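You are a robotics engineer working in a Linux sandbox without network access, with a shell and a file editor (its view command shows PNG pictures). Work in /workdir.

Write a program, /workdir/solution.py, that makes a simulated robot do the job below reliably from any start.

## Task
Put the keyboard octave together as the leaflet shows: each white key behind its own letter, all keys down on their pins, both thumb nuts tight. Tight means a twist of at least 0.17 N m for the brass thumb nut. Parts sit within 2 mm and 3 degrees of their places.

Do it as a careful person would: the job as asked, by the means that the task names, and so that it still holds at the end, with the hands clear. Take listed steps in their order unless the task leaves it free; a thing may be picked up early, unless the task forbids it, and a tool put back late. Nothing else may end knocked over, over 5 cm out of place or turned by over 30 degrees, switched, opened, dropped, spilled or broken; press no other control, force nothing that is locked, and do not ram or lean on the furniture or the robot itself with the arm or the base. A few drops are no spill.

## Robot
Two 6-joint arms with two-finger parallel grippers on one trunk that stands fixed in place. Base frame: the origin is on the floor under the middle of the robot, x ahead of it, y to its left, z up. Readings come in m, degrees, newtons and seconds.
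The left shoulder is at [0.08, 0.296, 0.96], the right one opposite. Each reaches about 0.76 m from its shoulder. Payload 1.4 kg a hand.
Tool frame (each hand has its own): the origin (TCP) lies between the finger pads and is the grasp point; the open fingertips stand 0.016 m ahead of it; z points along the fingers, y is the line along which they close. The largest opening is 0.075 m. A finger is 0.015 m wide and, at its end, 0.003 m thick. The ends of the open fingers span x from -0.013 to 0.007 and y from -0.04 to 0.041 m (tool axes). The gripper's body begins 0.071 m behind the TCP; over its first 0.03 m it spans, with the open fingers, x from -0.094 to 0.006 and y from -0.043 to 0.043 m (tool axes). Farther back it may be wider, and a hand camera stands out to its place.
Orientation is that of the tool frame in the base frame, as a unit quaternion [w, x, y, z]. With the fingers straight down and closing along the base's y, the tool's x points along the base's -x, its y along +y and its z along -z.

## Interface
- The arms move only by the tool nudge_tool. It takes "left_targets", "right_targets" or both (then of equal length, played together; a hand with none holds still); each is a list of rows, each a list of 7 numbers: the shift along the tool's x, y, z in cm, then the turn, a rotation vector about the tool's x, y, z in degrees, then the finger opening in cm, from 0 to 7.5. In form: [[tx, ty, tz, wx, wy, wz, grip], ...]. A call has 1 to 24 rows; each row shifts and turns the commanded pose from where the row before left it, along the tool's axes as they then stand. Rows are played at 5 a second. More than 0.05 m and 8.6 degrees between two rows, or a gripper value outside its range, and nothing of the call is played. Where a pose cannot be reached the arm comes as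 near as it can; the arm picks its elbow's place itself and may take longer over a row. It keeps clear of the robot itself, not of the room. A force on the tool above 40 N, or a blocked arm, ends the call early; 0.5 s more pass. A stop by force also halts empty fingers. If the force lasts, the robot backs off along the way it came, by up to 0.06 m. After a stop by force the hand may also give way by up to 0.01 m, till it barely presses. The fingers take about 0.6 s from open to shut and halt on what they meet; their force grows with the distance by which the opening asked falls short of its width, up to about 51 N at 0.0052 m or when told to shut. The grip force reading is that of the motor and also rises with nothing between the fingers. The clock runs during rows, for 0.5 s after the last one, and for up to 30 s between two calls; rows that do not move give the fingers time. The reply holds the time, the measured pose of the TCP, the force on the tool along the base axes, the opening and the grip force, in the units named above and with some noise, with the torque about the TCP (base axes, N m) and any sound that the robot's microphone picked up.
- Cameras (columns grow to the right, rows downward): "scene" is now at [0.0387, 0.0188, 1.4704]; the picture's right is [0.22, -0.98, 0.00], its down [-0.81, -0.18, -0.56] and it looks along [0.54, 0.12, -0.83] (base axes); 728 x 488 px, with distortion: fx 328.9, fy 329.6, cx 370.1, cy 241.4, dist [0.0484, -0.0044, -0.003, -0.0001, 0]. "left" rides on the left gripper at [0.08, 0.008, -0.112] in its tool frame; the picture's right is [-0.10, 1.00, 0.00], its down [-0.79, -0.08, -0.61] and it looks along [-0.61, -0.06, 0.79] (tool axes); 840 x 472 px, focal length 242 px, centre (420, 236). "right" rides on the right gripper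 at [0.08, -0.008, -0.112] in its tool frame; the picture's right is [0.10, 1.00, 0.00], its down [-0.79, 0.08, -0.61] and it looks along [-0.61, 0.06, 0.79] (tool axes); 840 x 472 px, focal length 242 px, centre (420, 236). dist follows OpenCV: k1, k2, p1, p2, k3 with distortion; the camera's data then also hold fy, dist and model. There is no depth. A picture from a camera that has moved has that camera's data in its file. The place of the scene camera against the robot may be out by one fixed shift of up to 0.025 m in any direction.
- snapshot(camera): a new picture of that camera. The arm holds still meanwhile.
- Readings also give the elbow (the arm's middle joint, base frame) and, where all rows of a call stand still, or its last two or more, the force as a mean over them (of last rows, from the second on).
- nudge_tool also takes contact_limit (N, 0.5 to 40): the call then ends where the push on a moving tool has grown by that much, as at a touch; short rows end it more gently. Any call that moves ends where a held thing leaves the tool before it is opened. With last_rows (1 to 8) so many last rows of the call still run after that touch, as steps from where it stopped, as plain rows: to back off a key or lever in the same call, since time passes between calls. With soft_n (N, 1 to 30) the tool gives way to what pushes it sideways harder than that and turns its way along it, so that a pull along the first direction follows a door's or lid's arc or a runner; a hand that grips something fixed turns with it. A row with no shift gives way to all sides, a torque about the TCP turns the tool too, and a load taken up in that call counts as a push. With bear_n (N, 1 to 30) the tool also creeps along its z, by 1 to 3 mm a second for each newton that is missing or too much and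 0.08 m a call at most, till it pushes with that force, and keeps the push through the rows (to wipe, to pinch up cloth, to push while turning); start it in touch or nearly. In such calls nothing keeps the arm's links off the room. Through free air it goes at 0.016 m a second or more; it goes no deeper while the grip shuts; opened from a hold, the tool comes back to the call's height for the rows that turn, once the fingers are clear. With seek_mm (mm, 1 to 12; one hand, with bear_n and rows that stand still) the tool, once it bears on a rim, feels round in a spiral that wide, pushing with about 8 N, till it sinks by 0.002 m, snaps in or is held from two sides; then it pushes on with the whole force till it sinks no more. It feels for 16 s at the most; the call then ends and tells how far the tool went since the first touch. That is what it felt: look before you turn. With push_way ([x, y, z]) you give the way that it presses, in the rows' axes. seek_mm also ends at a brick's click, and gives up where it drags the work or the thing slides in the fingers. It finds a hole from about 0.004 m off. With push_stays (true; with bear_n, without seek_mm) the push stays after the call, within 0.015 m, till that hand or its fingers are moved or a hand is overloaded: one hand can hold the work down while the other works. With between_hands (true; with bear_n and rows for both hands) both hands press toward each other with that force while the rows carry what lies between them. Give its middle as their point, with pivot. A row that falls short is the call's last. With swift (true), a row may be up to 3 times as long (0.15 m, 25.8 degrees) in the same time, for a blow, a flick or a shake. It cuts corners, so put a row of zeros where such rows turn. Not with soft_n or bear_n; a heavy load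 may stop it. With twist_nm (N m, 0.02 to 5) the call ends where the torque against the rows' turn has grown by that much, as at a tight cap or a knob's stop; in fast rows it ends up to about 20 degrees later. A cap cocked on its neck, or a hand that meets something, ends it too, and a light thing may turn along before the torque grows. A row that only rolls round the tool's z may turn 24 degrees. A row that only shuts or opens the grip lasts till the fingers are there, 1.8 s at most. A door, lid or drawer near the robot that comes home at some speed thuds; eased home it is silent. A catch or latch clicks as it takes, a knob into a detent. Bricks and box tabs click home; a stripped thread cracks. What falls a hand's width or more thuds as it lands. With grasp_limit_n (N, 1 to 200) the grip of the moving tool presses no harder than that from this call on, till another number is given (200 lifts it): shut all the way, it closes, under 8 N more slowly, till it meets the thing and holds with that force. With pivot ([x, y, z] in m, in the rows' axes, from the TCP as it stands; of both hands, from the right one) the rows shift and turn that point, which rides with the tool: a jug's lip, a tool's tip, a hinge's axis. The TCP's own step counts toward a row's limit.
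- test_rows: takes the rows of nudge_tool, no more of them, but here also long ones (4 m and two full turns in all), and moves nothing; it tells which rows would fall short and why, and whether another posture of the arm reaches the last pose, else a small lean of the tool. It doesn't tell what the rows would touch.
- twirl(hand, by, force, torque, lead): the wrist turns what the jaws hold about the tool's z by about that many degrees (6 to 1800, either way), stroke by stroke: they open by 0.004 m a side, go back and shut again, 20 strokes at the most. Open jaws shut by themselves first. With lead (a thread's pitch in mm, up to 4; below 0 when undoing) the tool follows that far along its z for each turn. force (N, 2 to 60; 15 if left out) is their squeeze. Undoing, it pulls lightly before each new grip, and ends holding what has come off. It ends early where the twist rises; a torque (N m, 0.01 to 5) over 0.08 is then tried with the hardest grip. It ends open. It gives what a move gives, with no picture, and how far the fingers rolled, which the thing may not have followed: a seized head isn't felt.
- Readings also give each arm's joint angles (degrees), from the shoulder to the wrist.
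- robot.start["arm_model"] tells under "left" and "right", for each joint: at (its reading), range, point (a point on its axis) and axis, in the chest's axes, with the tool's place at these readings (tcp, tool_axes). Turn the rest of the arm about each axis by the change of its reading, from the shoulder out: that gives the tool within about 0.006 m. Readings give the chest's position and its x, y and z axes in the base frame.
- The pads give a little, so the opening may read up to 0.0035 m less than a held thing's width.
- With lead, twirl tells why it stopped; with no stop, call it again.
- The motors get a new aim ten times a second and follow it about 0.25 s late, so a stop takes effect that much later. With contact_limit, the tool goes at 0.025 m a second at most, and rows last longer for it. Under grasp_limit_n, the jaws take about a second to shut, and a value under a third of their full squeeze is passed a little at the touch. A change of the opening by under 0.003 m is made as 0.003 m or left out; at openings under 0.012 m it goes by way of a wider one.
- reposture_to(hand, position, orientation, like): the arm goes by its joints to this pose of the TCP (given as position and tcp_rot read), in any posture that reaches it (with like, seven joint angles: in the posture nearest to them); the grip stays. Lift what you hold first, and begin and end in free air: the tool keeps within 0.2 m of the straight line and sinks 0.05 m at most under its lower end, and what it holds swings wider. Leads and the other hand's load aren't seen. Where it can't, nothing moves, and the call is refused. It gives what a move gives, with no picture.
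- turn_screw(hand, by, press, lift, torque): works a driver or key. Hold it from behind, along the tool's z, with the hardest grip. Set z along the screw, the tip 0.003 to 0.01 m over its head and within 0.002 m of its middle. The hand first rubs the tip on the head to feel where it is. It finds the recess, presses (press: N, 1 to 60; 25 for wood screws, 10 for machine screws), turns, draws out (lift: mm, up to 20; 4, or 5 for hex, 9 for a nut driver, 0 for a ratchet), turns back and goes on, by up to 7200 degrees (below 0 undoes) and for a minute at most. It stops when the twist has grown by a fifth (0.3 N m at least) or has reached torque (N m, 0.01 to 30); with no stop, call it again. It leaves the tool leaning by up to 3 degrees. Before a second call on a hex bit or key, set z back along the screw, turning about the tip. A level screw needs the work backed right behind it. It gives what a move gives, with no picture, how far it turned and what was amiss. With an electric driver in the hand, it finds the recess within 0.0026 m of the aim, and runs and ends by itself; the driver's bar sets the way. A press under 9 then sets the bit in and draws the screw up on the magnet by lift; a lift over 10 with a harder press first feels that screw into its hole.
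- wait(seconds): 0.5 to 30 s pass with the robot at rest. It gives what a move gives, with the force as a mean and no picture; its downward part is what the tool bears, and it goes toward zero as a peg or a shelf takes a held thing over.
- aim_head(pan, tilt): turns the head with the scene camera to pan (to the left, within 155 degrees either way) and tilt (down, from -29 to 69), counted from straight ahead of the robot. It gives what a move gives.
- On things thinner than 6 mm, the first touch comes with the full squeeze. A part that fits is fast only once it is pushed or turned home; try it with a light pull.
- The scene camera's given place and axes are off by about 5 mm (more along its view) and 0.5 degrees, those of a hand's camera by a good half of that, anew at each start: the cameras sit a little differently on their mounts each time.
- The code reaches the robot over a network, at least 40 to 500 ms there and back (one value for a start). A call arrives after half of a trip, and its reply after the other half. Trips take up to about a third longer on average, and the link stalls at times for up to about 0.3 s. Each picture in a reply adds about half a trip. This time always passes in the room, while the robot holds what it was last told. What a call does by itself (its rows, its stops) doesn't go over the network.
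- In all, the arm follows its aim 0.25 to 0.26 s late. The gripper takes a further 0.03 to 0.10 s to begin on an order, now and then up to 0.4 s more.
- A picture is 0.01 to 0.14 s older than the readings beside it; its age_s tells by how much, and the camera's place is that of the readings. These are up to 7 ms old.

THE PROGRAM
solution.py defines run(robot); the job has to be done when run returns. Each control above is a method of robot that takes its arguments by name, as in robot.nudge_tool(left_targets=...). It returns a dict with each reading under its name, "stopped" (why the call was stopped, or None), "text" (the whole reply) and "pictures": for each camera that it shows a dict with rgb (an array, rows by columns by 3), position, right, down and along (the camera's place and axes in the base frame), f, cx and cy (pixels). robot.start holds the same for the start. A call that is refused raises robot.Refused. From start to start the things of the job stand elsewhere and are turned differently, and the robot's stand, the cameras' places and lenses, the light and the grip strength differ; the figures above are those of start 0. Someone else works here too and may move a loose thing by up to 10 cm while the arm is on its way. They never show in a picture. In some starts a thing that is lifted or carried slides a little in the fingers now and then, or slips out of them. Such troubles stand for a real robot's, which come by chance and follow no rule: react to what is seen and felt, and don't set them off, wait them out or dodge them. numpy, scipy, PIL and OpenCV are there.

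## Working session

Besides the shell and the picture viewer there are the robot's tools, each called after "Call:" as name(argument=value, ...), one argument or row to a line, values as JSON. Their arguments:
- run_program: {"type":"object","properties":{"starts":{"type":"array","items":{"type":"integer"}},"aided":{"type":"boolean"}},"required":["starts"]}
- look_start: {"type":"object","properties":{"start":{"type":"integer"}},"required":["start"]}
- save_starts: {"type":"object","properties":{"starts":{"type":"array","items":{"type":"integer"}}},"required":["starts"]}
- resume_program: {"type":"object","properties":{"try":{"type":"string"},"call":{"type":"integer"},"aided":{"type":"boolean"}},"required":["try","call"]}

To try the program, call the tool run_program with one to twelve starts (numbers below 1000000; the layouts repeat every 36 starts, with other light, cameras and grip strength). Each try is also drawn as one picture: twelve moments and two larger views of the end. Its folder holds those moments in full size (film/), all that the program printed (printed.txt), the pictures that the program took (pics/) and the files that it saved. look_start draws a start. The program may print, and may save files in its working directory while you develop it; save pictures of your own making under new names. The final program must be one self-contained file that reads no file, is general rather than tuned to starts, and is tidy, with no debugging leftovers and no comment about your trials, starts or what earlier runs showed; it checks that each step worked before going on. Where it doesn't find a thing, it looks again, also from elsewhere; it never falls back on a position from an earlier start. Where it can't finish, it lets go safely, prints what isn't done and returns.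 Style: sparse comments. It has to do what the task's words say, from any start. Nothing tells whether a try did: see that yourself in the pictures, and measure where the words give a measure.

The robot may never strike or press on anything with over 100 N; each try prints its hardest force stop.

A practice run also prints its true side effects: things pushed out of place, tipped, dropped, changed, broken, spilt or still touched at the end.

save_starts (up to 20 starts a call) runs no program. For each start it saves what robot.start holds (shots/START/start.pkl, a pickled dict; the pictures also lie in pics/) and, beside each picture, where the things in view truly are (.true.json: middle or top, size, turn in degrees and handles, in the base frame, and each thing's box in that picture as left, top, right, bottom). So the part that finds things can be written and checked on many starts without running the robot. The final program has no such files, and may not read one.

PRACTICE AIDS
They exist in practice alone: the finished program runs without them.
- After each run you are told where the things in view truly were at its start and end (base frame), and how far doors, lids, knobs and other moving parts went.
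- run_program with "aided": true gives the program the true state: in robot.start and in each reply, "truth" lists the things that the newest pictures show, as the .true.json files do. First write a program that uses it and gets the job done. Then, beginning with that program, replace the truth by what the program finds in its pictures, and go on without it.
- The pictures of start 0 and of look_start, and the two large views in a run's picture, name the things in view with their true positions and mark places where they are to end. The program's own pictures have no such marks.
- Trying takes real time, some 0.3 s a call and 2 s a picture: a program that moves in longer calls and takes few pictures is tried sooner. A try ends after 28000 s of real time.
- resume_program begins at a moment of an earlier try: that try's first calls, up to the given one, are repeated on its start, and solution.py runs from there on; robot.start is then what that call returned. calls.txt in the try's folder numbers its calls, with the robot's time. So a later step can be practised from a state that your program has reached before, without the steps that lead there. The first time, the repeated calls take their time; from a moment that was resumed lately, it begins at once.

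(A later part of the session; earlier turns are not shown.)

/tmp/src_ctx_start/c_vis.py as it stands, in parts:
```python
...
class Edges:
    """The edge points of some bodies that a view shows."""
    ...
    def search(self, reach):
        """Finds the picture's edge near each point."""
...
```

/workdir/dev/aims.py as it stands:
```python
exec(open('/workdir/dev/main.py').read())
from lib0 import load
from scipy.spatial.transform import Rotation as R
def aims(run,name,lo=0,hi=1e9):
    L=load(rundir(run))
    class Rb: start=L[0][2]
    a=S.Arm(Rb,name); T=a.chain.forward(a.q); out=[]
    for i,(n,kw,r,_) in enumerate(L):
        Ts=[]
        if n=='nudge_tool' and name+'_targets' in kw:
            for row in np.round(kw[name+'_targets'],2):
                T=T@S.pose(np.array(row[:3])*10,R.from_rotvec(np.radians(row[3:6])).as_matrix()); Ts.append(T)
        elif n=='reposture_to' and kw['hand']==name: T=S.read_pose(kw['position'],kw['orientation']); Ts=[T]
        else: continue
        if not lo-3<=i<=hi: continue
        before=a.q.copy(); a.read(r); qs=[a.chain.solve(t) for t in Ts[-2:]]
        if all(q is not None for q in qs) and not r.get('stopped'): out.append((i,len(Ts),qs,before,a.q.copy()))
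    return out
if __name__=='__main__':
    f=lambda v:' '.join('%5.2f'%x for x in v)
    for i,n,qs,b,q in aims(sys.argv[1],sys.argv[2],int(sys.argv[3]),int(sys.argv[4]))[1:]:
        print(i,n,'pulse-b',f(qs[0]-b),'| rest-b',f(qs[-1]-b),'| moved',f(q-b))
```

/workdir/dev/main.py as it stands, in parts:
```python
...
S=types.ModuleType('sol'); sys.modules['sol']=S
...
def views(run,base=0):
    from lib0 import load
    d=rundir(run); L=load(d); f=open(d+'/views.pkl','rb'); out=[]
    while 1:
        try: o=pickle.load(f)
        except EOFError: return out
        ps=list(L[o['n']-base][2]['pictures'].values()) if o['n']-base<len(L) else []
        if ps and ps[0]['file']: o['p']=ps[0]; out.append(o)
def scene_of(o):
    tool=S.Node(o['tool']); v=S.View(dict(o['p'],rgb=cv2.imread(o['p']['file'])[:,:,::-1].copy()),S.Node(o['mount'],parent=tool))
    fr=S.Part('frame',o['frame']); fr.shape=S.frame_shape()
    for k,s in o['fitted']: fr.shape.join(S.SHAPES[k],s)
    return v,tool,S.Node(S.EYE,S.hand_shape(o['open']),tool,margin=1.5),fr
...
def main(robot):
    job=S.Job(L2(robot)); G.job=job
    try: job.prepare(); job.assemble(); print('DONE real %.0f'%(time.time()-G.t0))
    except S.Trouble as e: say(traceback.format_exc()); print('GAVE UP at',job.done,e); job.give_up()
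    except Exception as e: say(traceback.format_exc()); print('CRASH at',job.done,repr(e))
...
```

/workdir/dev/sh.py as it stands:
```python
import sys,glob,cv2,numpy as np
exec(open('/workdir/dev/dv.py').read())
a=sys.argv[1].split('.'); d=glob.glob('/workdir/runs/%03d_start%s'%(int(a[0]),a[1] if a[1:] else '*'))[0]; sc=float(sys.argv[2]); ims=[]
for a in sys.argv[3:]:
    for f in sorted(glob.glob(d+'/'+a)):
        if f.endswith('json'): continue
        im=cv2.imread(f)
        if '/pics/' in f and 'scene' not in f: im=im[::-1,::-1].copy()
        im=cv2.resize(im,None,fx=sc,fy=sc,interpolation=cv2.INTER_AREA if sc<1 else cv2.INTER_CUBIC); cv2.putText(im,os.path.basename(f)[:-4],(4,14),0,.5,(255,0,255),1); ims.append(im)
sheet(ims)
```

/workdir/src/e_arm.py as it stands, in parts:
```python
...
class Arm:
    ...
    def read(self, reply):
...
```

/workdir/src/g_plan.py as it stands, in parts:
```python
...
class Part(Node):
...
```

View /tmp/a.png

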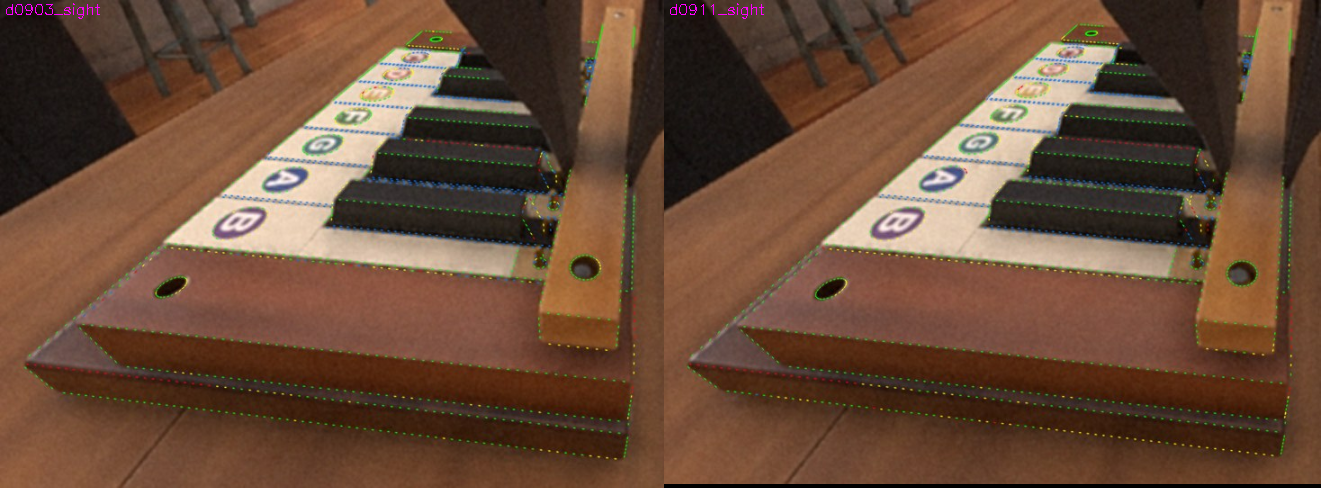

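```bash
cd /workdir; awk '$1>=333 && $1<=560' runs/031_start17/trace.txt | cut -c1-125 | head -44; awk '$1>=455 && $1<=600' runs/031_start20/trace.txt | cut -c1-125 | head -30
```

```text
 333  582    locate= 0.93/89 fix [ 2.5  -0.26  1.24] yaw 4.9
 338  590   pick= open 9.9 score 0.86 in hand [-1.46 -0.12  5.03  0.11 -2.22 -0.  ]
 338  590   thread black
 340  596    sight= [-3.23  0.33 37.12 -0.14  0.41 -0.13] fr 0.88 held 0.89 [-1.84  5.13 -2.15]
 351  610    sight= [ 1.47  1.27 28.31  0.46 -0.85 -0.06] fr 0.87 held 0.85 [-2.23  5.81 -2.33]
 362  624    sight= [ 1.11  0.07 28.28 -0.31 -0.99 -0.14] fr 0.89 held 0.92 [-2.28  5.85 -2.32]
 373  638    sight= [ 1.22  1.83 28.14 -0.12 -0.99  0.1 ] fr 0.88 held 0.89 [-1.77  5.73 -2.7 ]
 384  651    sight= [ 2.1  -0.21 28.14 -0.32 -1.29 -0.05] fr 0.88 held 0.86 [-1.99  5.74 -2.54]
 395  665    sight= [ 1.57  2.39 29.11  0.34 -1.18  0.09] fr 0.87 held 0.85 [-2.45  6.81 -2.91]
 398  672    dip= False [ 1.27  2.73 27.44  0.12 -1.02  0.07]
 399  672    sight= [ 1.89  2.45 29.03  0.18 -1.16  0.07] fr 0.87 held 0.86 [-2.28  6.75 -2.98]
 401  675    sight= [ 3.    2.08 22.8   0.06  2.58  0.11] fr 0.89 held 0.86 [-0.58  0.56 -0.2 ]
 413  691    sight= [ 0.07 -0.18 25.13 -0.07  0.33 -0.03] fr 0.88 held 0.88 [-0.59  0.72 -0.27]
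 418  697    sight= [ 0.2  -1.27 30.75  0.05 -2.32 -0.34] fr 0.87 held 0.83 [-1.81  5.54 -2.55]
 430  712    sight= [ 0.59  2.16 27.38 -0.3  -0.56  0.23] fr 0.86 held 0.90 [-1.67  5.03 -2.34]
 441  726    sight= [ 0.59  0.63 28.31 -0.99 -1.68  0.03] fr 0.85 held 0.81 [-2.2   5.97 -2.57]
 452  740    sight= [ 0.85  0.6  28.44 -0.79 -2.11 -0.04] fr 0.85 held 0.80 [-2.25  6.1  -2.64]
 455  747    dip= False [ 0.57  0.06 26.83 -1.   -2.17 -0.04]
 456  747    sight= [ 1.43  0.67 27.82 -1.13 -2.34 -0.  ] fr 0.87 held 0.80 [-2.26  6.09 -2.63]
 458  750    sight= [ 1.29  0.64 28.4   0.45 -0.34  0.03] fr 0.89 held 0.85 [-2.22  6.05 -2.65]
 469  765    sight= [ 1.39  0.54 28.87  0.8  -0.91 -0.11] fr 0.87 held 0.76 [-2.27  6.54 -2.95]
 480  779    sight= [ 1.46  0.41 28.92  0.82 -1.1  -0.1 ] fr 0.89 held 0.78 [-2.33  6.63 -2.98]
 491  794    sight= [ 2.92  0.5  24.59  0.8   0.53 -0.27] fr 0.89 held 0.81 [-0.86  2.43 -1.29]
 503  810    sight= [-1.64 -0.63 22.99  0.47  0.48 -0.14] fr 0.88 held 0.80 [-0.65  2.   -1.22]
 514  825    sight= [-1.3  -0.39 17.49 -0.1   1.77  0.  ] fr 0.86 held 0.82 [-0.49  0.89 -0.64]
 515  828    dip= True [-0.98 -0.25 17.38 -0.08  1.78 -0.01]
 516  830    lower= True [-1.28 -0.05  7.96 -0.13  0.51 -0.01]
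 517  830    sight= [-0.63 -0.41 11.68 -0.34 -2.63  0.18] fr 0.89 held 0.87 [-0.14  5.6  -3.66]
 517  830   seat 
 525  842    sight= [-2.05 -0.47 16.    0.04  0.73 -0.26] fr 0.88 held 0.87 [-1.94  6.2  -3.1 ]
 532  851    sight= [-0.32 -0.51 14.59  0.27 -0.2  -0.43] fr 0.88 held 0.79 [-0.03  5.93 -4.01]
 539  860    sight= [-5.8  -0.36 17.73  0.17  4.18 -0.27] fr 0.88 held 0.83 [-5.12  3.26  0.38]
 545  874    lower= False [-4.34 -0.9   1.73 -0.07  1.03 -0.15]
 546  874    sight= [-5.95  0.06  2.97 -0.07  1.27 -0.31] fr 0.88 held 0.70 [-5.95  3.7   0.79]
 549  880  carry= None real 1553
 551  882   sight=  fr 0.91
 551  882  inspect= [ 0.06  0.01  0.03 -0.02  0.   -0.12] 0.79
 551  882  checkpoint 551 8
 551  882  carry black(339,-266,1)0.45 right cost 0.7 tilt 20 at [-22.   0.  18.] -> None
 553  887    locate= 0.75/57 fix [2.54 1.19 2.6 ] yaw 1.4
 555  890    locate= 0.93/96 fix [2.47 1.22 2.58] yaw 1.4
 559  896   pick= open 9.9 score 0.96 in hand [ 1.26  0.05 -0.43  0.04 -0.45 -0.16]
 559  896   thread black
 456  732   pick= open 9.6 score 0.97 in hand [ 1.41 -0.23  0.18  0.08 -2.44 -0.02]
 456  732   thread black
 458  738    sight= [ 3.55 -0.84 41.34  0.41 -1.   -0.27] fr 0.94 held 0.91 [ 1.94  0.06 -2.8 ]
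 470  754    sight= [ 1.28  1.54 28.94  0.27 -0.77  0.17] fr 0.94 held 0.96 [ 2.12  0.11 -3.15]
 481  765    sight= [ 1.18  0.67 28.23 -0.44 -0.83 -0.07] fr 0.94 held 0.91 [ 2.34 -0.58 -2.89]
 492  777    sight= [ 1.93 -1.41 27.97 -1.15 -0.85 -0.19] fr 0.92 held 0.89 [ 2.16 -0.89 -2.56]
 503  791    sight= [ 1.96 -0.85 26.15 -0.73  0.03 -0.38] fr 0.95 held 0.91 [ 3.   -2.58 -2.1 ]
 508  796    sight= [ 1.55 -0.4  26.35 -0.63 -0.13 -0.04] fr 0.93 held 0.93 [ 3.21 -2.41 -2.38]
 511  803    dip= False [ 1.42 -0.2  25.13 -0.7  -0.06  0.  ]
 512  803    sight= [ 1.72 -0.36 26.26 -0.68 -0.19 -0.  ] fr 0.93 held 0.91 [ 3.29 -2.43 -2.45]
 514  805    sight= [ 1.69 -0.23 26.32 -0.63 -0.19  0.05] fr 0.94 held 0.94 [ 3.24 -2.39 -2.44]
 525  817    sight= [-1.07  0.5  24.59 -0.5   0.63  0.24] fr 0.94 held 0.92 [ 3.2  -2.46 -2.39]
 536  830    sight= [-2.32 -0.9  28.39 -1.14 -0.83  0.22] fr 0.92 held 0.91 [ 1.59  1.57 -4.  ]
 547  843    sight= [-1.59 -0.4  25.99 -1.31 -1.6  -0.29] fr 0.92 held 0.85 [ 2.15  2.17 -4.83]
 558  856    sight= [-2.88 -0.96 23.97 -1.72 -1.6   0.26] fr 0.92 held 0.94 [ 0.98  3.38 -4.78]
 570  871    sight= [-1.86  0.31 23.72 -0.19  0.79 -0.25] fr 0.94 held 0.95 [ 1.85  1.96 -4.48]
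 571  874    dip= True [-2.29 -0.46 21.31 -0.38  0.99 -0.28]
 572  876    lower= True [-2.61 -0.19 15.59 -0.35  0.81  0.26]
 573  876    sight= [-2.78  0.15  9.25 -0.68  4.58  0.24] fr 0.95 held 0.90 [ 2.17 -4.6  -0.71]
 573  876   seat 
 581  887    sight= [-3.72 -0.49 17.57 -0.19  1.21  0.63] fr 0.94 held 0.86 [ 0.31 -3.86 -0.1 ]
 588  896    sight= [-3.26 -0.03 17.45 -0.03  0.83 -0.02] fr 0.94 held 0.85 [ 0.75 -4.26 -0.12]
 589  899    lower= True [-2.72  0.73  1.09  0.09  0.51  0.13]
 590  899    sight= [ 4.39  0.31  5.41 -0.24 -5.85  0.18] fr 0.92 held 0.94 [ 8.3  -0.65 -6.38]
 593  904  carry= None real 1442
 595  906   sight=  fr 0.94
 595  906  inspect= [-0.09  0.01  0.02  0.08 -0.03 -0.09] 0.90
 595  906  checkpoint 595 5
 595  906  carry cheek(530,-114,169)0.38 left cost 2.1 tilt 42 at [-27.   0.  13.] -> None
 600  924    locate RAISED Mislaid('the cheek block is not where it was')
```

```bash
cd /workdir; python dev/aims.py 31.17 right 340 364; python dev/sh.py 31.18 0.75 d0621_pickX.jpg d0647_pickX.jpg d0674_pick.jpg d0637_locate.jpg
```

```text
339 24 pulse-b 62.00 55.65 -95.92 47.30 28.34 61.73 | rest-b 61.48 54.40 -94.99 46.45 27.50 60.82 | moved 61.61 54.65 -95.23 46.84 27.51 61.10
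341 6 pulse-b -0.59  1.87  2.08 -3.38  0.27 -1.32 | rest-b -0.26  0.61  1.15 -2.54  0.11 -0.44 | moved -0.17  0.56  1.11 -2.07  0.08 -0.53
342 2 pulse-b -0.08  1.71  0.09 -1.90  0.04  1.25 | rest-b -0.07  0.01  0.11 -0.53  0.05  0.05 | moved -0.07  0.07 -0.13 -0.23 -0.08  0.01
343 2 pulse-b -0.07  1.83  0.11 -0.17 -1.30  1.68 | rest-b -0.07  0.00  0.08 -0.15 -0.04  0.16 | moved  0.04  0.02  0.15 -0.04  0.09  0.11
344 2 pulse-b -0.08  2.00  0.11 -1.59  0.04  1.73 | rest-b -0.07 -0.07  0.10 -0.28  0.05  0.13 | moved -0.01  0.02 -0.01 -0.44  0.01  0.09
345 3 pulse-b -0.07 -0.22  1.73  1.18 -1.48 -0.06 | rest-b -0.07 -0.22  0.34 -0.03 -0.04 -0.07 | moved  0.06 -0.48  1.03 -0.67  0.02  0.01
346 3 pulse-b -0.07  0.28  1.23  0.50  0.04 -1.47 | rest-b -0.08  0.25  0.30  0.48  0.04 -0.22 | moved  0.03  0.02  0.02 -0.00 -0.02 -0.20
347 2 pulse-b -0.08  0.27  1.48  0.49  1.35  1.73 | rest-b -0.07  0.27  0.23  0.52  0.17  0.07 | moved  0.03  0.01 -0.02  0.04  0.01  0.22
348 2 pulse-b -0.07  0.26  1.72  0.50  1.72 -0.06 | rest-b -0.08  0.28  0.22  0.51  0.25 -0.07 | moved  0.03  0.00  0.00 -0.01  0.10 -0.03
349 2 pulse-b -0.08  0.25  1.98  0.47  1.80 -0.07 | rest-b -0.08  0.25  0.28  0.47  0.23 -0.07 | moved  0.06  0.06 -0.14  0.03  0.08  0.02
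350 2 pulse-b -0.07  0.26  2.32  0.50  2.07 -1.28 | rest-b -0.08  0.27  0.31  0.50  0.32 -0.15 | moved -0.06 -0.33  0.73 -0.54  0.13 -0.01
352 3 pulse-b -0.07  2.67  0.13  2.50  0.05 -0.06 | rest-b -0.08  0.45  0.12  1.14  0.04 -0.06 | moved  0.03  0.06 -0.11  0.11 -0.03  0.02
353 2 pulse-b -0.07  2.78  0.13  2.47  1.73 -1.48 | rest-b -0.07  0.43  0.13  1.13  0.12 -0.17 | moved  0.05 -0.09  0.21 -0.12  0.03 -0.09
354 2 pulse-b -0.08  3.07  0.12  1.03  1.95 -1.47 | rest-b -0.07  0.46  0.08  1.07  0.22 -0.15 | moved -0.09  0.15 -0.31  0.39 -0.02 -0.12
355 3 pulse-b -0.07  3.14 -1.23  1.03  0.04  1.75 | rest-b -0.08  0.48 -0.00  1.05  0.04  0.16 | moved  0.02  0.07 -0.23  0.17  0.07  0.40
356 2 pulse-b -0.07  3.17  0.14  1.03  0.05 -0.06 | rest-b -0.08  0.46  0.13  1.03  0.05 -0.07 | moved  0.10  0.02  0.01 -0.00  0.01 -0.00
357 2 pulse-b -0.07  3.21  0.08 -0.01  2.33 -1.71 | rest-b -0.07  0.46  0.13  0.96  0.28 -0.31 | moved  0.06 -0.03  0.09 -0.04  0.14 -0.17
358 2 pulse-b -0.07  3.21  0.08 -0.09  2.47 -0.06 | rest-b -0.07  0.48  0.10  0.96  0.30 -0.06 | moved  0.13  0.04  0.01 -0.06  0.36 -0.02
359 2 pulse-b -0.08  3.25 -1.11  1.05  2.36 -0.07 | rest-b -0.07  0.49  0.04  1.04  0.30 -0.07 | moved -0.09 -0.02  0.02  0.04  0.09  0.00
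360 2 pulse-b -0.07  3.17  0.09 -0.15 -1.56 -0.06 | rest-b -0.08  0.46  0.09  0.95 -0.03 -0.07 | moved -0.02 -0.00 -0.02 -0.03 -0.09 -0.00
361 2 pulse-b -0.08  3.24 -1.26  1.04  0.04  1.31 | rest-b -0.08  0.50  0.03  1.04  0.05  0.01 | moved -0.03  0.13 -0.26  0.24  0.13  0.08
363 2 pulse-b -0.07  2.96  0.13 -0.37 -1.73 -0.07 | rest-b -0.08  0.47  0.10  0.93 -0.17 -0.07 | moved -0.08 -0.09  0.22 -0.10 -0.10 -0.02
364 2 pulse-b -0.08  3.11  0.13 -0.51 -2.07 -0.07 | rest-b -0.07  0.43  0.09  0.87 -0.30 -0.06 | moved  0.02  0.09 -0.27  0.63 -0.01  0.03
```

View /tmp/a.png

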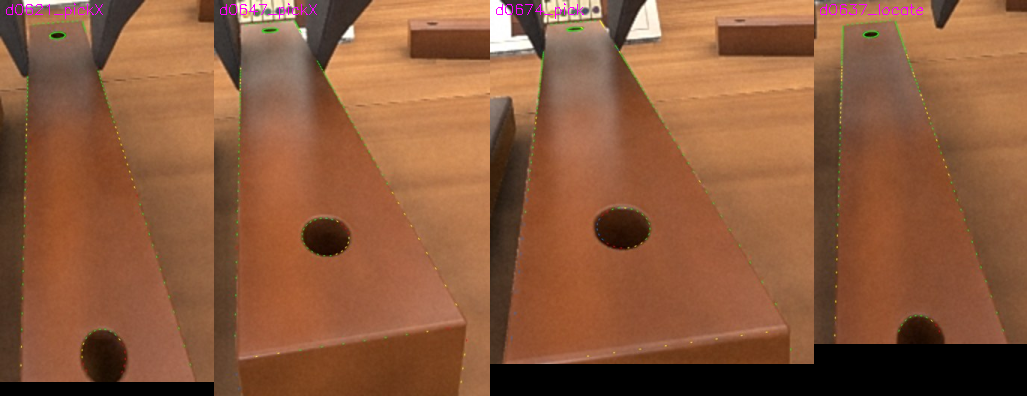

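```bash
cd /workdir; cat src/c_vis.py; cat > /tmp/e.py <<'EOF'
exec(open('/workdir/dev/main.py').read())
ims=[]
for run,ns in (('31.17',(338,362,413)),('31.20',(456,470,547))):
  for o in views(run):
    if o['n'] in ns and o['held']:
        v,tool,hand,fr=scene_of(o); held=S.Part(*o['held'],tool)
        e=S.Edges(v,[held],[hand,fr]); e.search(1.5)
        lo,hi=e.uv.min(0)-14,e.uv.max(0)+14; im=cv2.imread(o['p']['file']); im=(255*(im/255.)**0.55).astype(np.uint8); k=460/(hi-lo)[1]
        c=(lo+hi)/2; M=np.array([[k,0,115-c[0]*k],[0,k,230-c[1]*k]]); a=cv2.warpAffine(im,M,(230,460),flags=cv2.INTER_CUBIC); b=a.copy()
        for u in e.uv: cv2.circle(b,tuple(np.int32(M@[*u,1])),1,(0,255,0),-1)
        ims.append(np.hstack([a[::-1,::-1],b[::-1,::-1]]))
cv2.imwrite('/tmp/a.png',np.vstack([np.hstack(ims[:3]),np.hstack(ims[3:6])]))
EOF
python /tmp/e.py
```

```text
# ---------------------------------------------------------------- fitting shapes to pictures

GLARE = -0.17  # pixels by which an edge seems to lie toward its dark side
ROUGHNESS = 0.3  # mm by which a shape may be out for each pixel that an edge may be out


class Node:
    """A pose, in the world or on a parent. Where it has a spread, a fit may move it about its prior."""

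    def __init__(self, local, shape=None, parent=None, sigma=None, margin=0.0, weight=1.0):
        self.local, self.shape, self.parent, self.sigma = local.copy(), shape, parent, sigma
        self.prior, self.margin, self.weight = local.copy(), margin, weight
        self.cov, self.seen, self.score = None, 0, 0.0

    @property
    def world(self):
        return self.local if self.parent is None else self.parent.world @ self.local

    def chain(self):
        return [self] + ([] if self.parent is None else self.parent.chain())


class View:
    """A picture with the node of its camera."""

    def __init__(self, picture, camera):
        self.camera, self.rgb, self.glare, self.slopes = camera, np.asarray(picture["rgb"]), GLARE, {}
        self.focal = np.array([picture["f"], picture.get("fy", picture["f"])], float)
        self.centre = np.array([picture["cx"], picture["cy"]], float) - 0.5
        self.dist = np.array(picture.get("dist", [0] * 5), float)
        self.size = np.array(self.rgb.shape[1::-1])
        self.image = cv2.GaussianBlur(self.rgb.astype(np.float32), (0, 0), 0.6)

    def project(self, points):
        """Pixels of points that are given in the camera's axes."""
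        xy = points[..., :2] / np.maximum(points[..., 2:], 1.0)
        if self.dist.any():
            k1, k2, p1, p2, k3 = self.dist
            x, y = np.clip(xy[..., 0], -2, 2), np.clip(xy[..., 1], -2, 2)
            r = x * x + y * y
            gain = 1 + r * (k1 + r * (k2 + r * k3))
            xy = np.stack([x * gain + 2 * p1 * x * y + p2 * (r + 2 * x * x),
                           y * gain + p1 * (r + 2 * y * y) + 2 * p2 * x * y], -1)
        return xy * self.focal + self.centre

    def pixels(self, points):
        return self.project(apply(inv(self.camera.world), points))

    def landing(self, points, moves):
        """Columns and rows of world points after each of these moves."""
        moves = (inv(self.camera.world) @ moves).astype(np.float32)
        points = points.astype(np.float32) @ moves[:, :3, :3].transpose(0, 2, 1) + moves[:, None, :3, 3]
        uv = np.clip(np.round(self.project(points)).astype(int), 0, self.size - 1)
        return uv[..., 0], uv[..., 1]

    def inside(self, uv, border=4):
        return ((uv >= border) & (uv <= self.size - 1 - border)).all(-1)

    def colours(self, uv):
        flat = uv.reshape(-1, uv.shape[-2], 2).astype(np.float32) if uv.ndim > 2 else uv[None].astype(np.float32)
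        out = [cv2.remap(self.image, flat[i:i + 30000], None, cv2.INTER_CUBIC, borderMode=cv2.BORDER_REPLICATE)
               for i in range(0, len(flat), 30000)]
        return np.concatenate(out).reshape(uv.shape[:-1] + (3,))

    def shows(self, points, screens):
        local = apply(inv(self.camera.world), points)
        return (local[:, 2] > 20) & self.inside(self.project(local)) & self.clear(points, screens)

    def tints(self, table, screens=()):
        """Lightness, red over green and green over blue, as logarithms against the colour at these table points."""
        base = np.median(self.colours(self.pixels(table[self.shows(table, screens)])), axis=0)
        mix = np.array([[1 / 3, 1 / 3, 1 / 3], [1, -1, 0], [0, 1, -1]], np.float32)
        return np.log((np.maximum(self.image, 0) + 6) / (base + 6)) @ mix.T

    def clear(self, points, bodies, own=None):
        """Which of these world points no body hides."""
        eye, free = self.camera.world[:3, 3], np.ones(len(points), bool)
        for body in bodies:
            back = inv(body.world)
            margin = body.margin if body.margin and body is not own else -0.08
            free[free] = ~body.shape.hides(apply(back, eye), apply(back, points[free]), margin)
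        return free


class Edges:
    """The edge points of some bodies that a view shows."""

    def __init__(self, view, bodies, screens=()):
        self.view, self.bodies = view, bodies
        eye, parts = view.camera.world[:3, 3], []
        for index, body in enumerate(bodies):
            points, tangents, lines = body.shape.edges(apply(inv(body.world), eye))
            world = apply(body.world, points)
            local = apply(inv(view.camera.world), world)
            keep = (local[:, 2] > 20) & view.inside(view.project(local)) & (world[:, 2] > TABLE - 15)
            keep[keep] = view.clear(world[keep], list(bodies) + list(screens), body)
            parts.append((points[keep], tangents[keep], lines[keep] + 10000 * index, np.nonzero(keep)[0]))
        self.points, self.tangents, self.lines, self.index = (np.concatenate(p) for p in zip(*parts))
        self.owner = self.lines // 10000
        self.place()
        lines = np.unique(self.lines, return_inverse=True)[1]
        self.share = (np.bincount(lines, self.density)[lines] + 2) ** -0.5
        self.room = np.full(len(self.uv), 99.0)
        if len(self.uv) > 1:
            i, j = cKDTree(self.uv).query_pairs(9.0, output_type="ndarray").T
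            gap = self.uv[j] - self.uv[i]
            across = np.abs((gap * self.normal[i]).sum(1))
            rival = (self.lines[i] != self.lines[j]) & (np.abs((self.normal[i] * self.normal[j]).sum(1)) > 0.85)
            rival &= (across > 0.4) & ((gap ** 2).sum(1) - across ** 2 < 16)
            for side in (i, j):
                np.minimum.at(self.room, side[rival], across[rival])

    def place(self):
        self.world, tangents = np.empty_like(self.points), np.empty_like(self.points)
        for index, body in enumerate(self.bodies):
            mine = self.owner == index
            self.world[mine] = apply(body.world, self.points[mine])
            tangents[mine] = self.tangents[mine] @ body.world[:3, :3].T
        self.uv = self.view.pixels(self.world)
        along = self.view.pixels(self.world + tangents) - self.uv
        self.density = np.clip(np.linalg.norm(along, axis=1) * 0.8, 0.1, 1.0)
        self.normal = unit(along)[:, ::-1] * [-1, 1]
        self.noise = np.hypot(0.9, ROUGHNESS * self.view.focal[0] / apply(inv(self.view.camera.world), self.world)[:, 2])

    def profiles(self, reach):
        """Colour change across each edge, at half-pixel steps and pooled with its neighbours on the line."""
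        steps = np.arange(-reach - 1.0, reach + 1.01, 0.5)
        across = self.uv[:, None] + steps[:, None] * self.normal[:, None]
        along = self.normal[:, None, ::-1] * [1, -1]
        colour = sum(self.view.colours(across + s * along) for s in (-1.0, 0.0, 1.0)) / 3
        slope = (colour[:, 2:] - colour[:, :-2]) * (160 / (colour[:, 1:-1].mean(2, keepdims=True) + 60)) ** 0.5
        linked = ((np.diff(self.lines) == 0) & (np.diff(self.index) == 1))[:, None, None]
        pooled, count = slope.copy(), np.ones((len(slope), 1, 1))
        pooled[1:] += 0.6 * linked * slope[:-1]
        pooled[:-1] += 0.6 * linked * slope[1:]
        count[1:] += 0.6 * linked
        count[:-1] += 0.6 * linked
        self.light = (pooled / count).mean(2)
        return steps[1:-1], np.linalg.norm(pooled / count, axis=2)

    def search(self, reach):
        """Finds the picture's edge near each point."""
        if not len(self.uv):
            self.target, self.trust, self.polarity, self.strength = self.uv, np.zeros(0), np.zeros(0), np.zeros(0)
            return
        steps, slope = self.profiles(reach)
        peak = (slope[:, 1:-1] >= slope[:, :-2]) & (slope[:, 1:-1] > slope[:, 2:])
        width = np.minimum(0.7 * reach, np.maximum(0.45 * self.room, 0.35 * reach))[:, None]
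        merit = peak * np.sqrt(slope[:, 1:-1]) * np.exp(-0.5 * (steps[1:-1] / width) ** 2)
        best, rows = merit.argmax(1) + 1, np.arange(len(slope))
        before, top, after = (slope[rows, best + k] for k in (-1, 0, 1))
        offset = steps[best] + 0.25 * np.clip((before - after) / np.minimum(before - 2 * top + after, -1e-6), -1, 1)
        self.strength = top * (merit.max(1) > 0)
        self.polarity = np.clip(self.light[rows, best] / 25, -1, 1)
        self.target = self.uv + offset[:, None] * self.normal
        self.trust = self.strength ** 2 / (self.strength ** 2 + 64) * self.density
        self.trust *= np.clip((self.room - 1.5) / 2.5, 0.05, 1) * np.array([b.weight for b in self.bodies])[self.owner]

    def misses(self):
        return ((self.target - self.uv) * self.normal).sum(1) - self.view.glare * self.polarity

    def jacobian(self, free):
        gradient = np.stack([((self.view.pixels(self.world + 0.1 * e) - self.uv) * self.normal).sum(1) * 10
                             for e in np.eye(3)], 1)
        out = np.zeros((len(self.uv), 6 * len(free)))
        for k, node in enumerate(free):
            sign = np.array([node in b.chain() for b in self.bodies], float)[self.owner]
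            sign -= node in self.view.camera.chain()
            if sign.any():
                t = node.world
                g = gradient @ t[:3, :3]
                out[:, 6 * k:6 * k + 6] = sign[:, None] * np.c_[g, np.cross(apply(inv(t), self.world), g)]
        return out


def fit(scenes, reaches=(5, 3, 2, 1.5)):
    """Moves the free nodes till the edges match. Scenes are (view, bodies, screens)."""
    free = []
    for view, bodies, _ in scenes:
        for node in view.camera.chain() + [n for b in bodies for n in b.chain()]:
            if node.sigma is not None and node not in free:
                free.append(node)
    views = [scene[0] for scene in scenes]
    stiffness = np.concatenate([n.sigma for n in free] + [np.full(len(views), 0.1)]) ** -2.0
    for reach in reaches:
        sets = [Edges(*scene) for scene in scenes]
        for edges in sets:
            edges.search(reach)
        for width in (0.8 * reach, 0.5 * reach, 0.3 * reach):
            normal = np.diag(stiffness)
            pull = -stiffness * np.concatenate([twist(inv(n.prior) @ n.local) for n in free]
                                               + [[view.glare - GLARE for view in views]])
            for edges, own in zip(sets, np.eye(len(sets))):
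                miss, jac = edges.misses(), np.c_[edges.jacobian(free), np.outer(edges.polarity, own)]
                weight = edges.trust / edges.noise ** 2 / (1 + (miss / width / edges.noise) ** 2) ** 2
                normal = normal + jac.T @ (jac * weight[:, None])
                pull = pull + jac.T @ (weight * miss)
            steps = np.linalg.solve(normal, pull)
            for node, step in zip(free, steps[:-len(views)].reshape(-1, 6)):
                node.local = node.local @ untwist(step)
            for edges, step in zip(sets, steps[-len(views):]):
                edges.view.glare += step
                edges.place()
    cov = np.linalg.inv(normal)
    for k, node in enumerate(free):
        node.cov = cov[6 * k:6 * k + 6, 6 * k:6 * k + 6]
    for body in {b for edges in sets for b in edges.bodies}:
        body.seen, body.score = 0.0, np.zeros(2)
    for edges in sets:
        count = edges.density * np.clip((edges.room - 1.5) / 2.5, 0.05, 1)
        match = (np.abs(edges.misses()) < 0.9 * edges.noise) * np.clip((edges.strength - 2) / 5, 0, 1)
        for index, body in enumerate(edges.bodies):
            mine = edges.owner == index
            body.seen += count[mine].sum()
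            body.score += np.array([match[mine], np.ones(mine.sum())]) @ (count * edges.share)[mine]
    for body in {b for edges in sets for b in edges.bodies}:
        body.score = body.score[0] / max(body.score[1], 0.3)
    return sets


def slope_maps(view, blur):
    """Edge strength of the picture for eight directions."""
    if blur in view.slopes:
        return view.slopes[blur]
    image = cv2.GaussianBlur(np.sqrt(view.image + 8), (0, 0), 0.6)
    gx, gy = cv2.Sobel(image, -1, 1, 0) / 8, cv2.Sobel(image, -1, 0, 1) / 8
    xx, xy, yy = (gx * gx).sum(2), (gx * gy).sum(2), (gy * gy).sum(2)
    maps = []
    for a in np.arange(8) * np.pi / 8:
        power = np.cos(a) ** 2 * xx + 2 * np.cos(a) * np.sin(a) * xy + np.sin(a) ** 2 * yy
        share = power / (xx + yy + 1e-6)
        maps.append(cv2.GaussianBlur((power / (power + 0.12) * share ** 2).astype(np.float32), (0, 0), blur))
    view.slopes = {blur: np.stack(maps)}
    return view.slopes[blur]


def merits(maps, edges, moves):
    """How well the edge points would lie on the picture's edges after each of these moves in the world."""
    weight = edges.density * edges.share * np.clip((edges.room - 1.0) / 2.5, 0.2, 1)
    way = np.round(np.arctan2(edges.normal[:, 1], edges.normal[:, 0]) / (np.pi / 8)).astype(int) % 8
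    u, v = edges.view.landing(edges.world, moves)
    return maps[way, v, u] @ weight / max(weight.sum(), 1e-6)


def moves_about(centre, steps):
    """Moves in the world, from rows of shifts (mm) and turns (degrees) in the axes of the pose centre."""
    moves = np.tile(EYE, (len(steps), 1, 1))
    moves[:, :3, 3], moves[:, :3, :3] = steps[:, :3], Rotation.from_rotvec(steps[:, 3:], degrees=True).as_matrix()
    return centre @ moves @ inv(centre)


def grid(*spans):
    """All combinations of (reach, step) along six axes."""
    axes = [np.arange(-(reach // step), reach // step + 1) * step if reach else [0.0] for reach, step in spans]
    return np.stack(np.meshgrid(*axes), -1).reshape(-1, 6)


def peaks(steps, values, gap, count):
    """The best rows of steps that differ by gap somewhere."""
    out, values = [], values.copy()
    while len(out) < count and values.max() > -np.inf:
        out.append(values.argmax())
        values[(np.abs(steps - steps[out[-1]]) < gap).all(1)] = -np.inf
    return out
```

View /tmp/a.png

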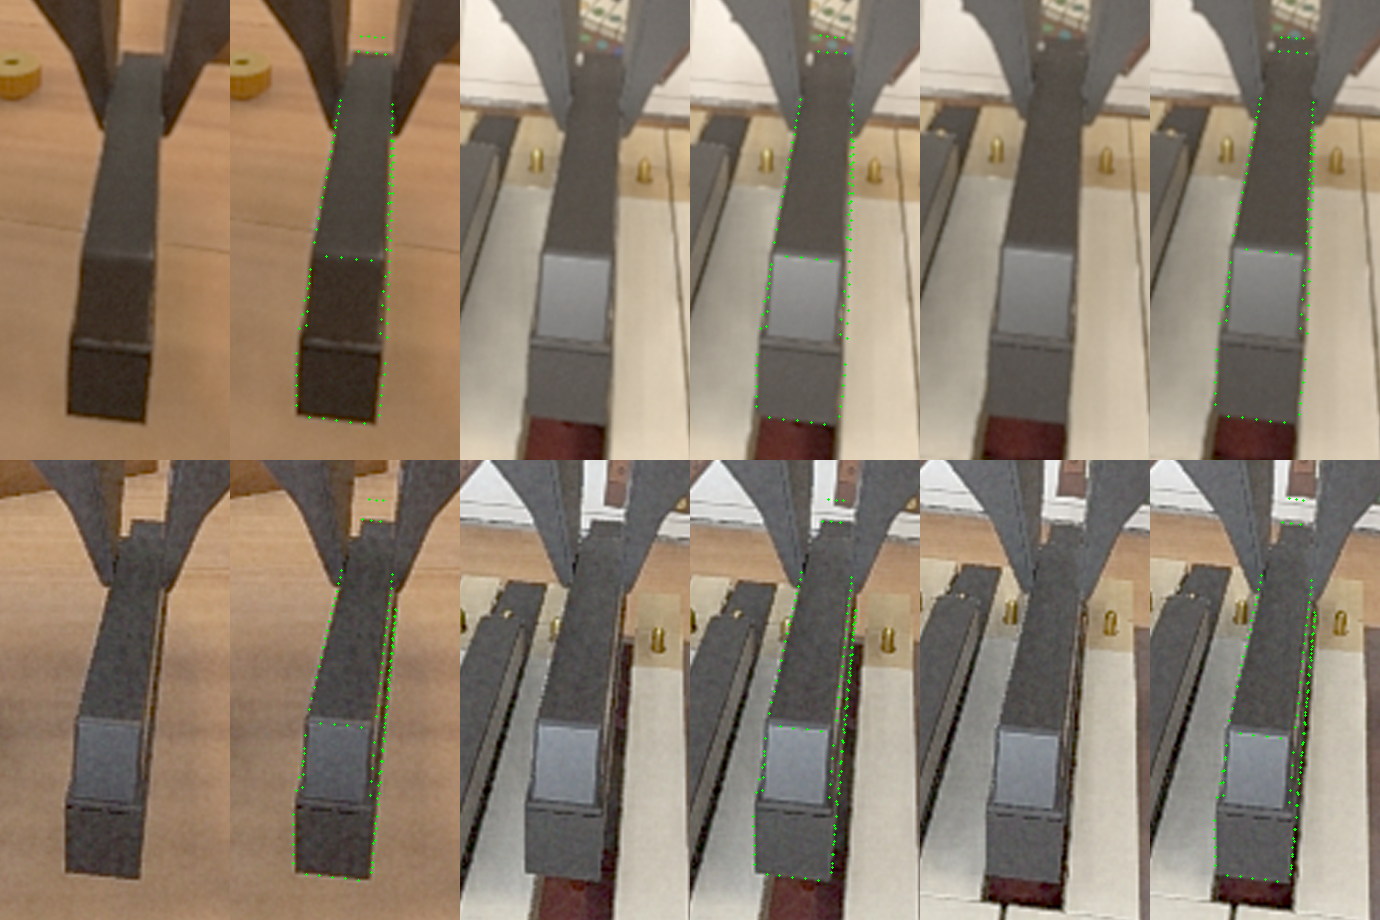

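```bash
cd /workdir; ls; wc -l src/*.py; cat solution.py; cat dev/main.py
```

```text
bak
dev
pics
runs
shots
solution.py
src
start0
   174 src/a_geo.py
   126 src/b_shapes.py
   266 src/c_vis.py
    92 src/d_kin.py
   263 src/e_arm.py
   110 src/f_see.py
   250 src/g_plan.py
   258 src/h_map.py
   706 src/j_job.py
  2245 total
exec(open('/workdir/dev/main.py').read())
def run(robot): main(robot)
import sys,glob,types,pickle,time,os,traceback
os.environ['OMP_NUM_THREADS']='1'
sys.path.insert(0,'/workdir/dev')
S=types.ModuleType('sol'); sys.modules['sol']=S
for _f in sorted(glob.glob('/workdir/src/*.py')): exec(compile(open(_f).read(),_f,'exec'),S.__dict__)
import numpy as np, cv2
from lib0 import Log
np.set_printoptions(suppress=True,linewidth=220,precision=2)
_src=open('/workdir/dev/dv.py').read(); exec(_src[_src.index('def tw('):_src.index('def sheet(')],S.__dict__); tw=S.tw
class G: n=0; t=0; depth=0; out=None; last=None; seat=None; t0=time.time(); pics=True; job=None; fr=None
def say(*a):
    if G.out is None: G.out=open('trace.txt','a')
    print('%4d %4.0f'%(G.n,G.t),' '*G.depth,*a,file=G.out,flush=True)
class L2(Log):
    def put(s,name,kw,r):
        Log.put(s,name,kw,r); G.n+=name!='start'; G.t=r.get('t',G.t)
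        if r.get('stopped'): say('STOPPED',r['stopped'])
        for line in r.get('text','').splitlines():
            if any(w in line.lower() for w in ('sound','heard','out of reach')): say('TEXT',line[:200])
_fit=S.fit
def fit(scenes,*a):
    G.last=scenes[0]
    if len(scenes[0][1])>1 or getattr(scenes[0][1][0],'shape',None) is S.SHAPES['frame']: G.fr=scenes[0]
    return _fit(scenes,*a)
S.fit=fit
def overlay(tag):
    if G.pics and G.last:
        sc=G.last
        if tag.startswith('sight') and G.fr is not sc and G.fr[0] is sc[0]: sc=(sc[0],list(G.fr[1])+list(sc[1])[:len(sc[1])==1 and hasattr(sc[1][0],'kind')],sc[2][:1])
        e=S.Edges(*sc); e.search(1.5)
        if len(e.uv)>3: cv2.imwrite('d%04d_%s.jpg'%(G.n,tag),S.draw(e,2,flip=G.last[0].size[0]>800),[1,88])
def wrapm(cls,name,before=None,after=None,pic=False):
    f=getattr(cls,name)
    def g(self,*a,**k):
        if before: say(name,before(self,*a,**k))
        G.depth+=1; n=G.n
        try: r=f(self,*a,**k)
        except Exception as e:
            G.depth-=1; say(name,'RAISED',repr(e))
            if pic: overlay(name+'X')
            raise
        G.depth-=1
        if after:
            x=after(self,r,*a,**k)
            if x is not None: say(name+'=',x)
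        if pic: overlay(name)
        return r
    setattr(cls,name,g)
def rel(h): return '' if h.held is None or G.seat is None else '%s'%tw(S.inv(G.seat)@h.pose@h.held.local)
def P(p): return '%s(%d,%d,%d)%.2f'%(p.kind,*p.middle[:2],S.heading(p.world),p.merit)
def setseat(h,seat): G.seat=seat; return h.held.kind
def setfix(h,*a): G.fix=h.fix; return ''
H,J=S.Hand,S.Job
wrapm(J,'survey',None,lambda j,r:'frame %s %.2f '%(tw(j.bench.frame.world)[[0,1,5]],j.bench.frame.score)+' '.join(map(P,j.bench.loose))+' missing %s'%j.bench.missing())
wrapm(J,'carry',lambda j,part,leg,seat:'%s %s cost %.1f tilt %d at %s -> %s'%(P(part),leg[1].name,leg[0],leg[2].tilt,S.apply(leg[2].pose,S.TIP).round(),None if leg[4] is None else tw(leg[4])[[0,1,5]].round()),lambda j,r,*a:'%s real %.0f'%(r,time.time()-G.t0))
wrapm(H,'calibrate',None,lambda h,r:'%s off %s base %s'%(h.name,h.offsets,tw(h.base)))
wrapm(H,'locate',None,lambda h,r,part,reach:'%.2f/%d fix %s yaw %.1f'%(G.last[1][0].score,G.last[1][0].seen,h.fix[:3,3],S.heading(part.world)),True)
wrapm(H,'pick',None,lambda h,r,*a:r and 'open %.1f score %.2f in hand %s'%(h.opening,h.held.score,tw(h.grasp.pose@h.held.local)),True)
wrapm(H,'thread',setseat)
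wrapm(H,'seat',lambda h,*s:'')
wrapm(H,'sight',None,lambda h,r,*a,**k:'%s fr %.2f'%(rel(h),h.bench.frame.score)+('' if h.held is None else ' held %.2f %s'%(h.held.score,tw(h.grasp.pose@h.held.local)[[0,2,4]])),True)
for m in("dip","lower"): wrapm(S.Arm,m,None,lambda h,r,*a,**k:'%s %s'%(r,rel(h)) if h.held is not None else None)
wrapm(H,'inspect',None,lambda h,r,*a:'%s %.2f'%(tw(r),G.last[1][0].score),True)
for m in('press','drag','pull_frame','set_down'): wrapm(H,m,lambda h,*a:h.name)
wrapm(S.Arm,'haul',lambda h,g:'open %.1f'%h.opening,lambda h,r,g:tw(S.inv(g)@h.pose))
def save(job):
    r=job.robot
    for o in [job]+job.hands: o.robot=None
    keep=[h.reply for h in job.hands]
    for h in job.hands: h.reply={k:v for k,v in h.reply.items() if k!='pictures'}
    pickle.dump((job,G.n),open('ck%04d.pkl'%G.n,'wb'))
    for o in [job]+job.hands: o.robot=r
    say('checkpoint',G.n,len(job.bench.todo))
def restore(robot,path):
    job,G.n=pickle.load(open(path,'rb')); r=L2(robot)
    for o in [job]+job.hands: o.robot=r
    return job
_p=J.persist
def persist(self,*a): _p(self,*a); save(self)
J.persist=persist
def guarded(f):
    try: f()
    except Exception as e: say(traceback.format_exc()); print('ENDED',repr(e))
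def reshape(job):
    b=job.bench; b.frame.shape=S.frame_shape()
    for k,s in b.fitted: b.frame.shape.join(S.SHAPES[k],s)
    for p in b.loose: p.shape=S.SHAPES[p.kind]
    return job
_c=S.Arm.call
def call(self,*a,**k):
    if G.n>G.limit: raise SystemError('call limit')
    return _c(self,*a,**k)
S.Arm.call=call; G.limit=1e9
def record(name):
    f=getattr(H,name)
    def g(self,*a,**k):
        try: return f(self,*a,**k)
        finally:
            b=self.bench
            pickle.dump(dict(n=G.n,what=name,tool=self.pose,mount=self.mount,open=self.opening,frame=b.frame.world,fitted=list(b.fitted),loose=[(q.kind,q.world) for q in b.loose],
                held=None if self.held is None else (self.held.kind,self.held.local),grasp=self.grasp and self.grasp.pose,width=self.grasp and self.grasp.width,hand=self.name,seat=G.seat,score=(b.frame.score,self.held and self.held.score)),open('views.pkl','ab'))
    setattr(H,name,g)
for _n in('sight','locate','pick'): record(_n)
def views(run,base=0):
    from lib0 import load
    d=rundir(run); L=load(d); f=open(d+'/views.pkl','rb'); out=[]
    while 1:
        try: o=pickle.load(f)
        except EOFError: return out
        ps=list(L[o['n']-base][2]['pictures'].values()) if o['n']-base<len(L) else []
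        if ps and ps[0]['file']: o['p']=ps[0]; out.append(o)
def scene_of(o):
    tool=S.Node(o['tool']); v=S.View(dict(o['p'],rgb=cv2.imread(o['p']['file'])[:,:,::-1].copy()),S.Node(o['mount'],parent=tool))
    fr=S.Part('frame',o['frame']); fr.shape=S.frame_shape()
    for k,s in o['fitted']: fr.shape.join(S.SHAPES[k],s)
    return v,tool,S.Node(S.EYE,S.hand_shape(o['open']),tool,margin=1.5),fr
wrapm(H,'work_down',lambda h,p,*a:'%.1f'%(S.inv(G.seat)@p)[2,3],lambda h,r,*a:r)
wrapm(H,'tighten',lambda h,seat,g,a,b:'%s tilt %d %d..%d'%(h.name,g.tilt,a,b),lambda h,r,*a:'real %.0f'%(time.time()-G.t0))
wrapm(H,'wrench',None,lambda h,r,place,last,idle:'%.2f idle %.2f at %.0f'%(r,idle,S.heading(S.inv(place)@h.pose@S.inv(h.grasp.pose))))
wrapm(H,'stroke',None,lambda h,r,place,a,b,*x,**k:'%s tq %.2f open %.1f'%(tw(S.inv(place@S.turn(z=b))@h.pose@S.inv(h.grasp.pose)),h.twist_at(place),h.opening))
wrapm(J,'scan',lambda j,k:j.bench.missing(),lambda j,r,k:' '.join(map(P,j.bench.loose)))
wrapm(H,'withdraw',None,None)
def main(robot):
    job=S.Job(L2(robot)); G.job=job
    try: job.prepare(); job.assemble(); print('DONE real %.0f'%(time.time()-G.t0))
    except S.Trouble as e: say(traceback.format_exc()); print('GAVE UP at',job.done,e); job.give_up()
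    except Exception as e: say(traceback.format_exc()); print('CRASH at',job.done,repr(e))
def rundir(run):
    a=str(run).split('.'); return glob.glob('/workdir/runs/%03d_start%s'%(int(a[0]),a[1] if a[1:] else '*'))[0]
```

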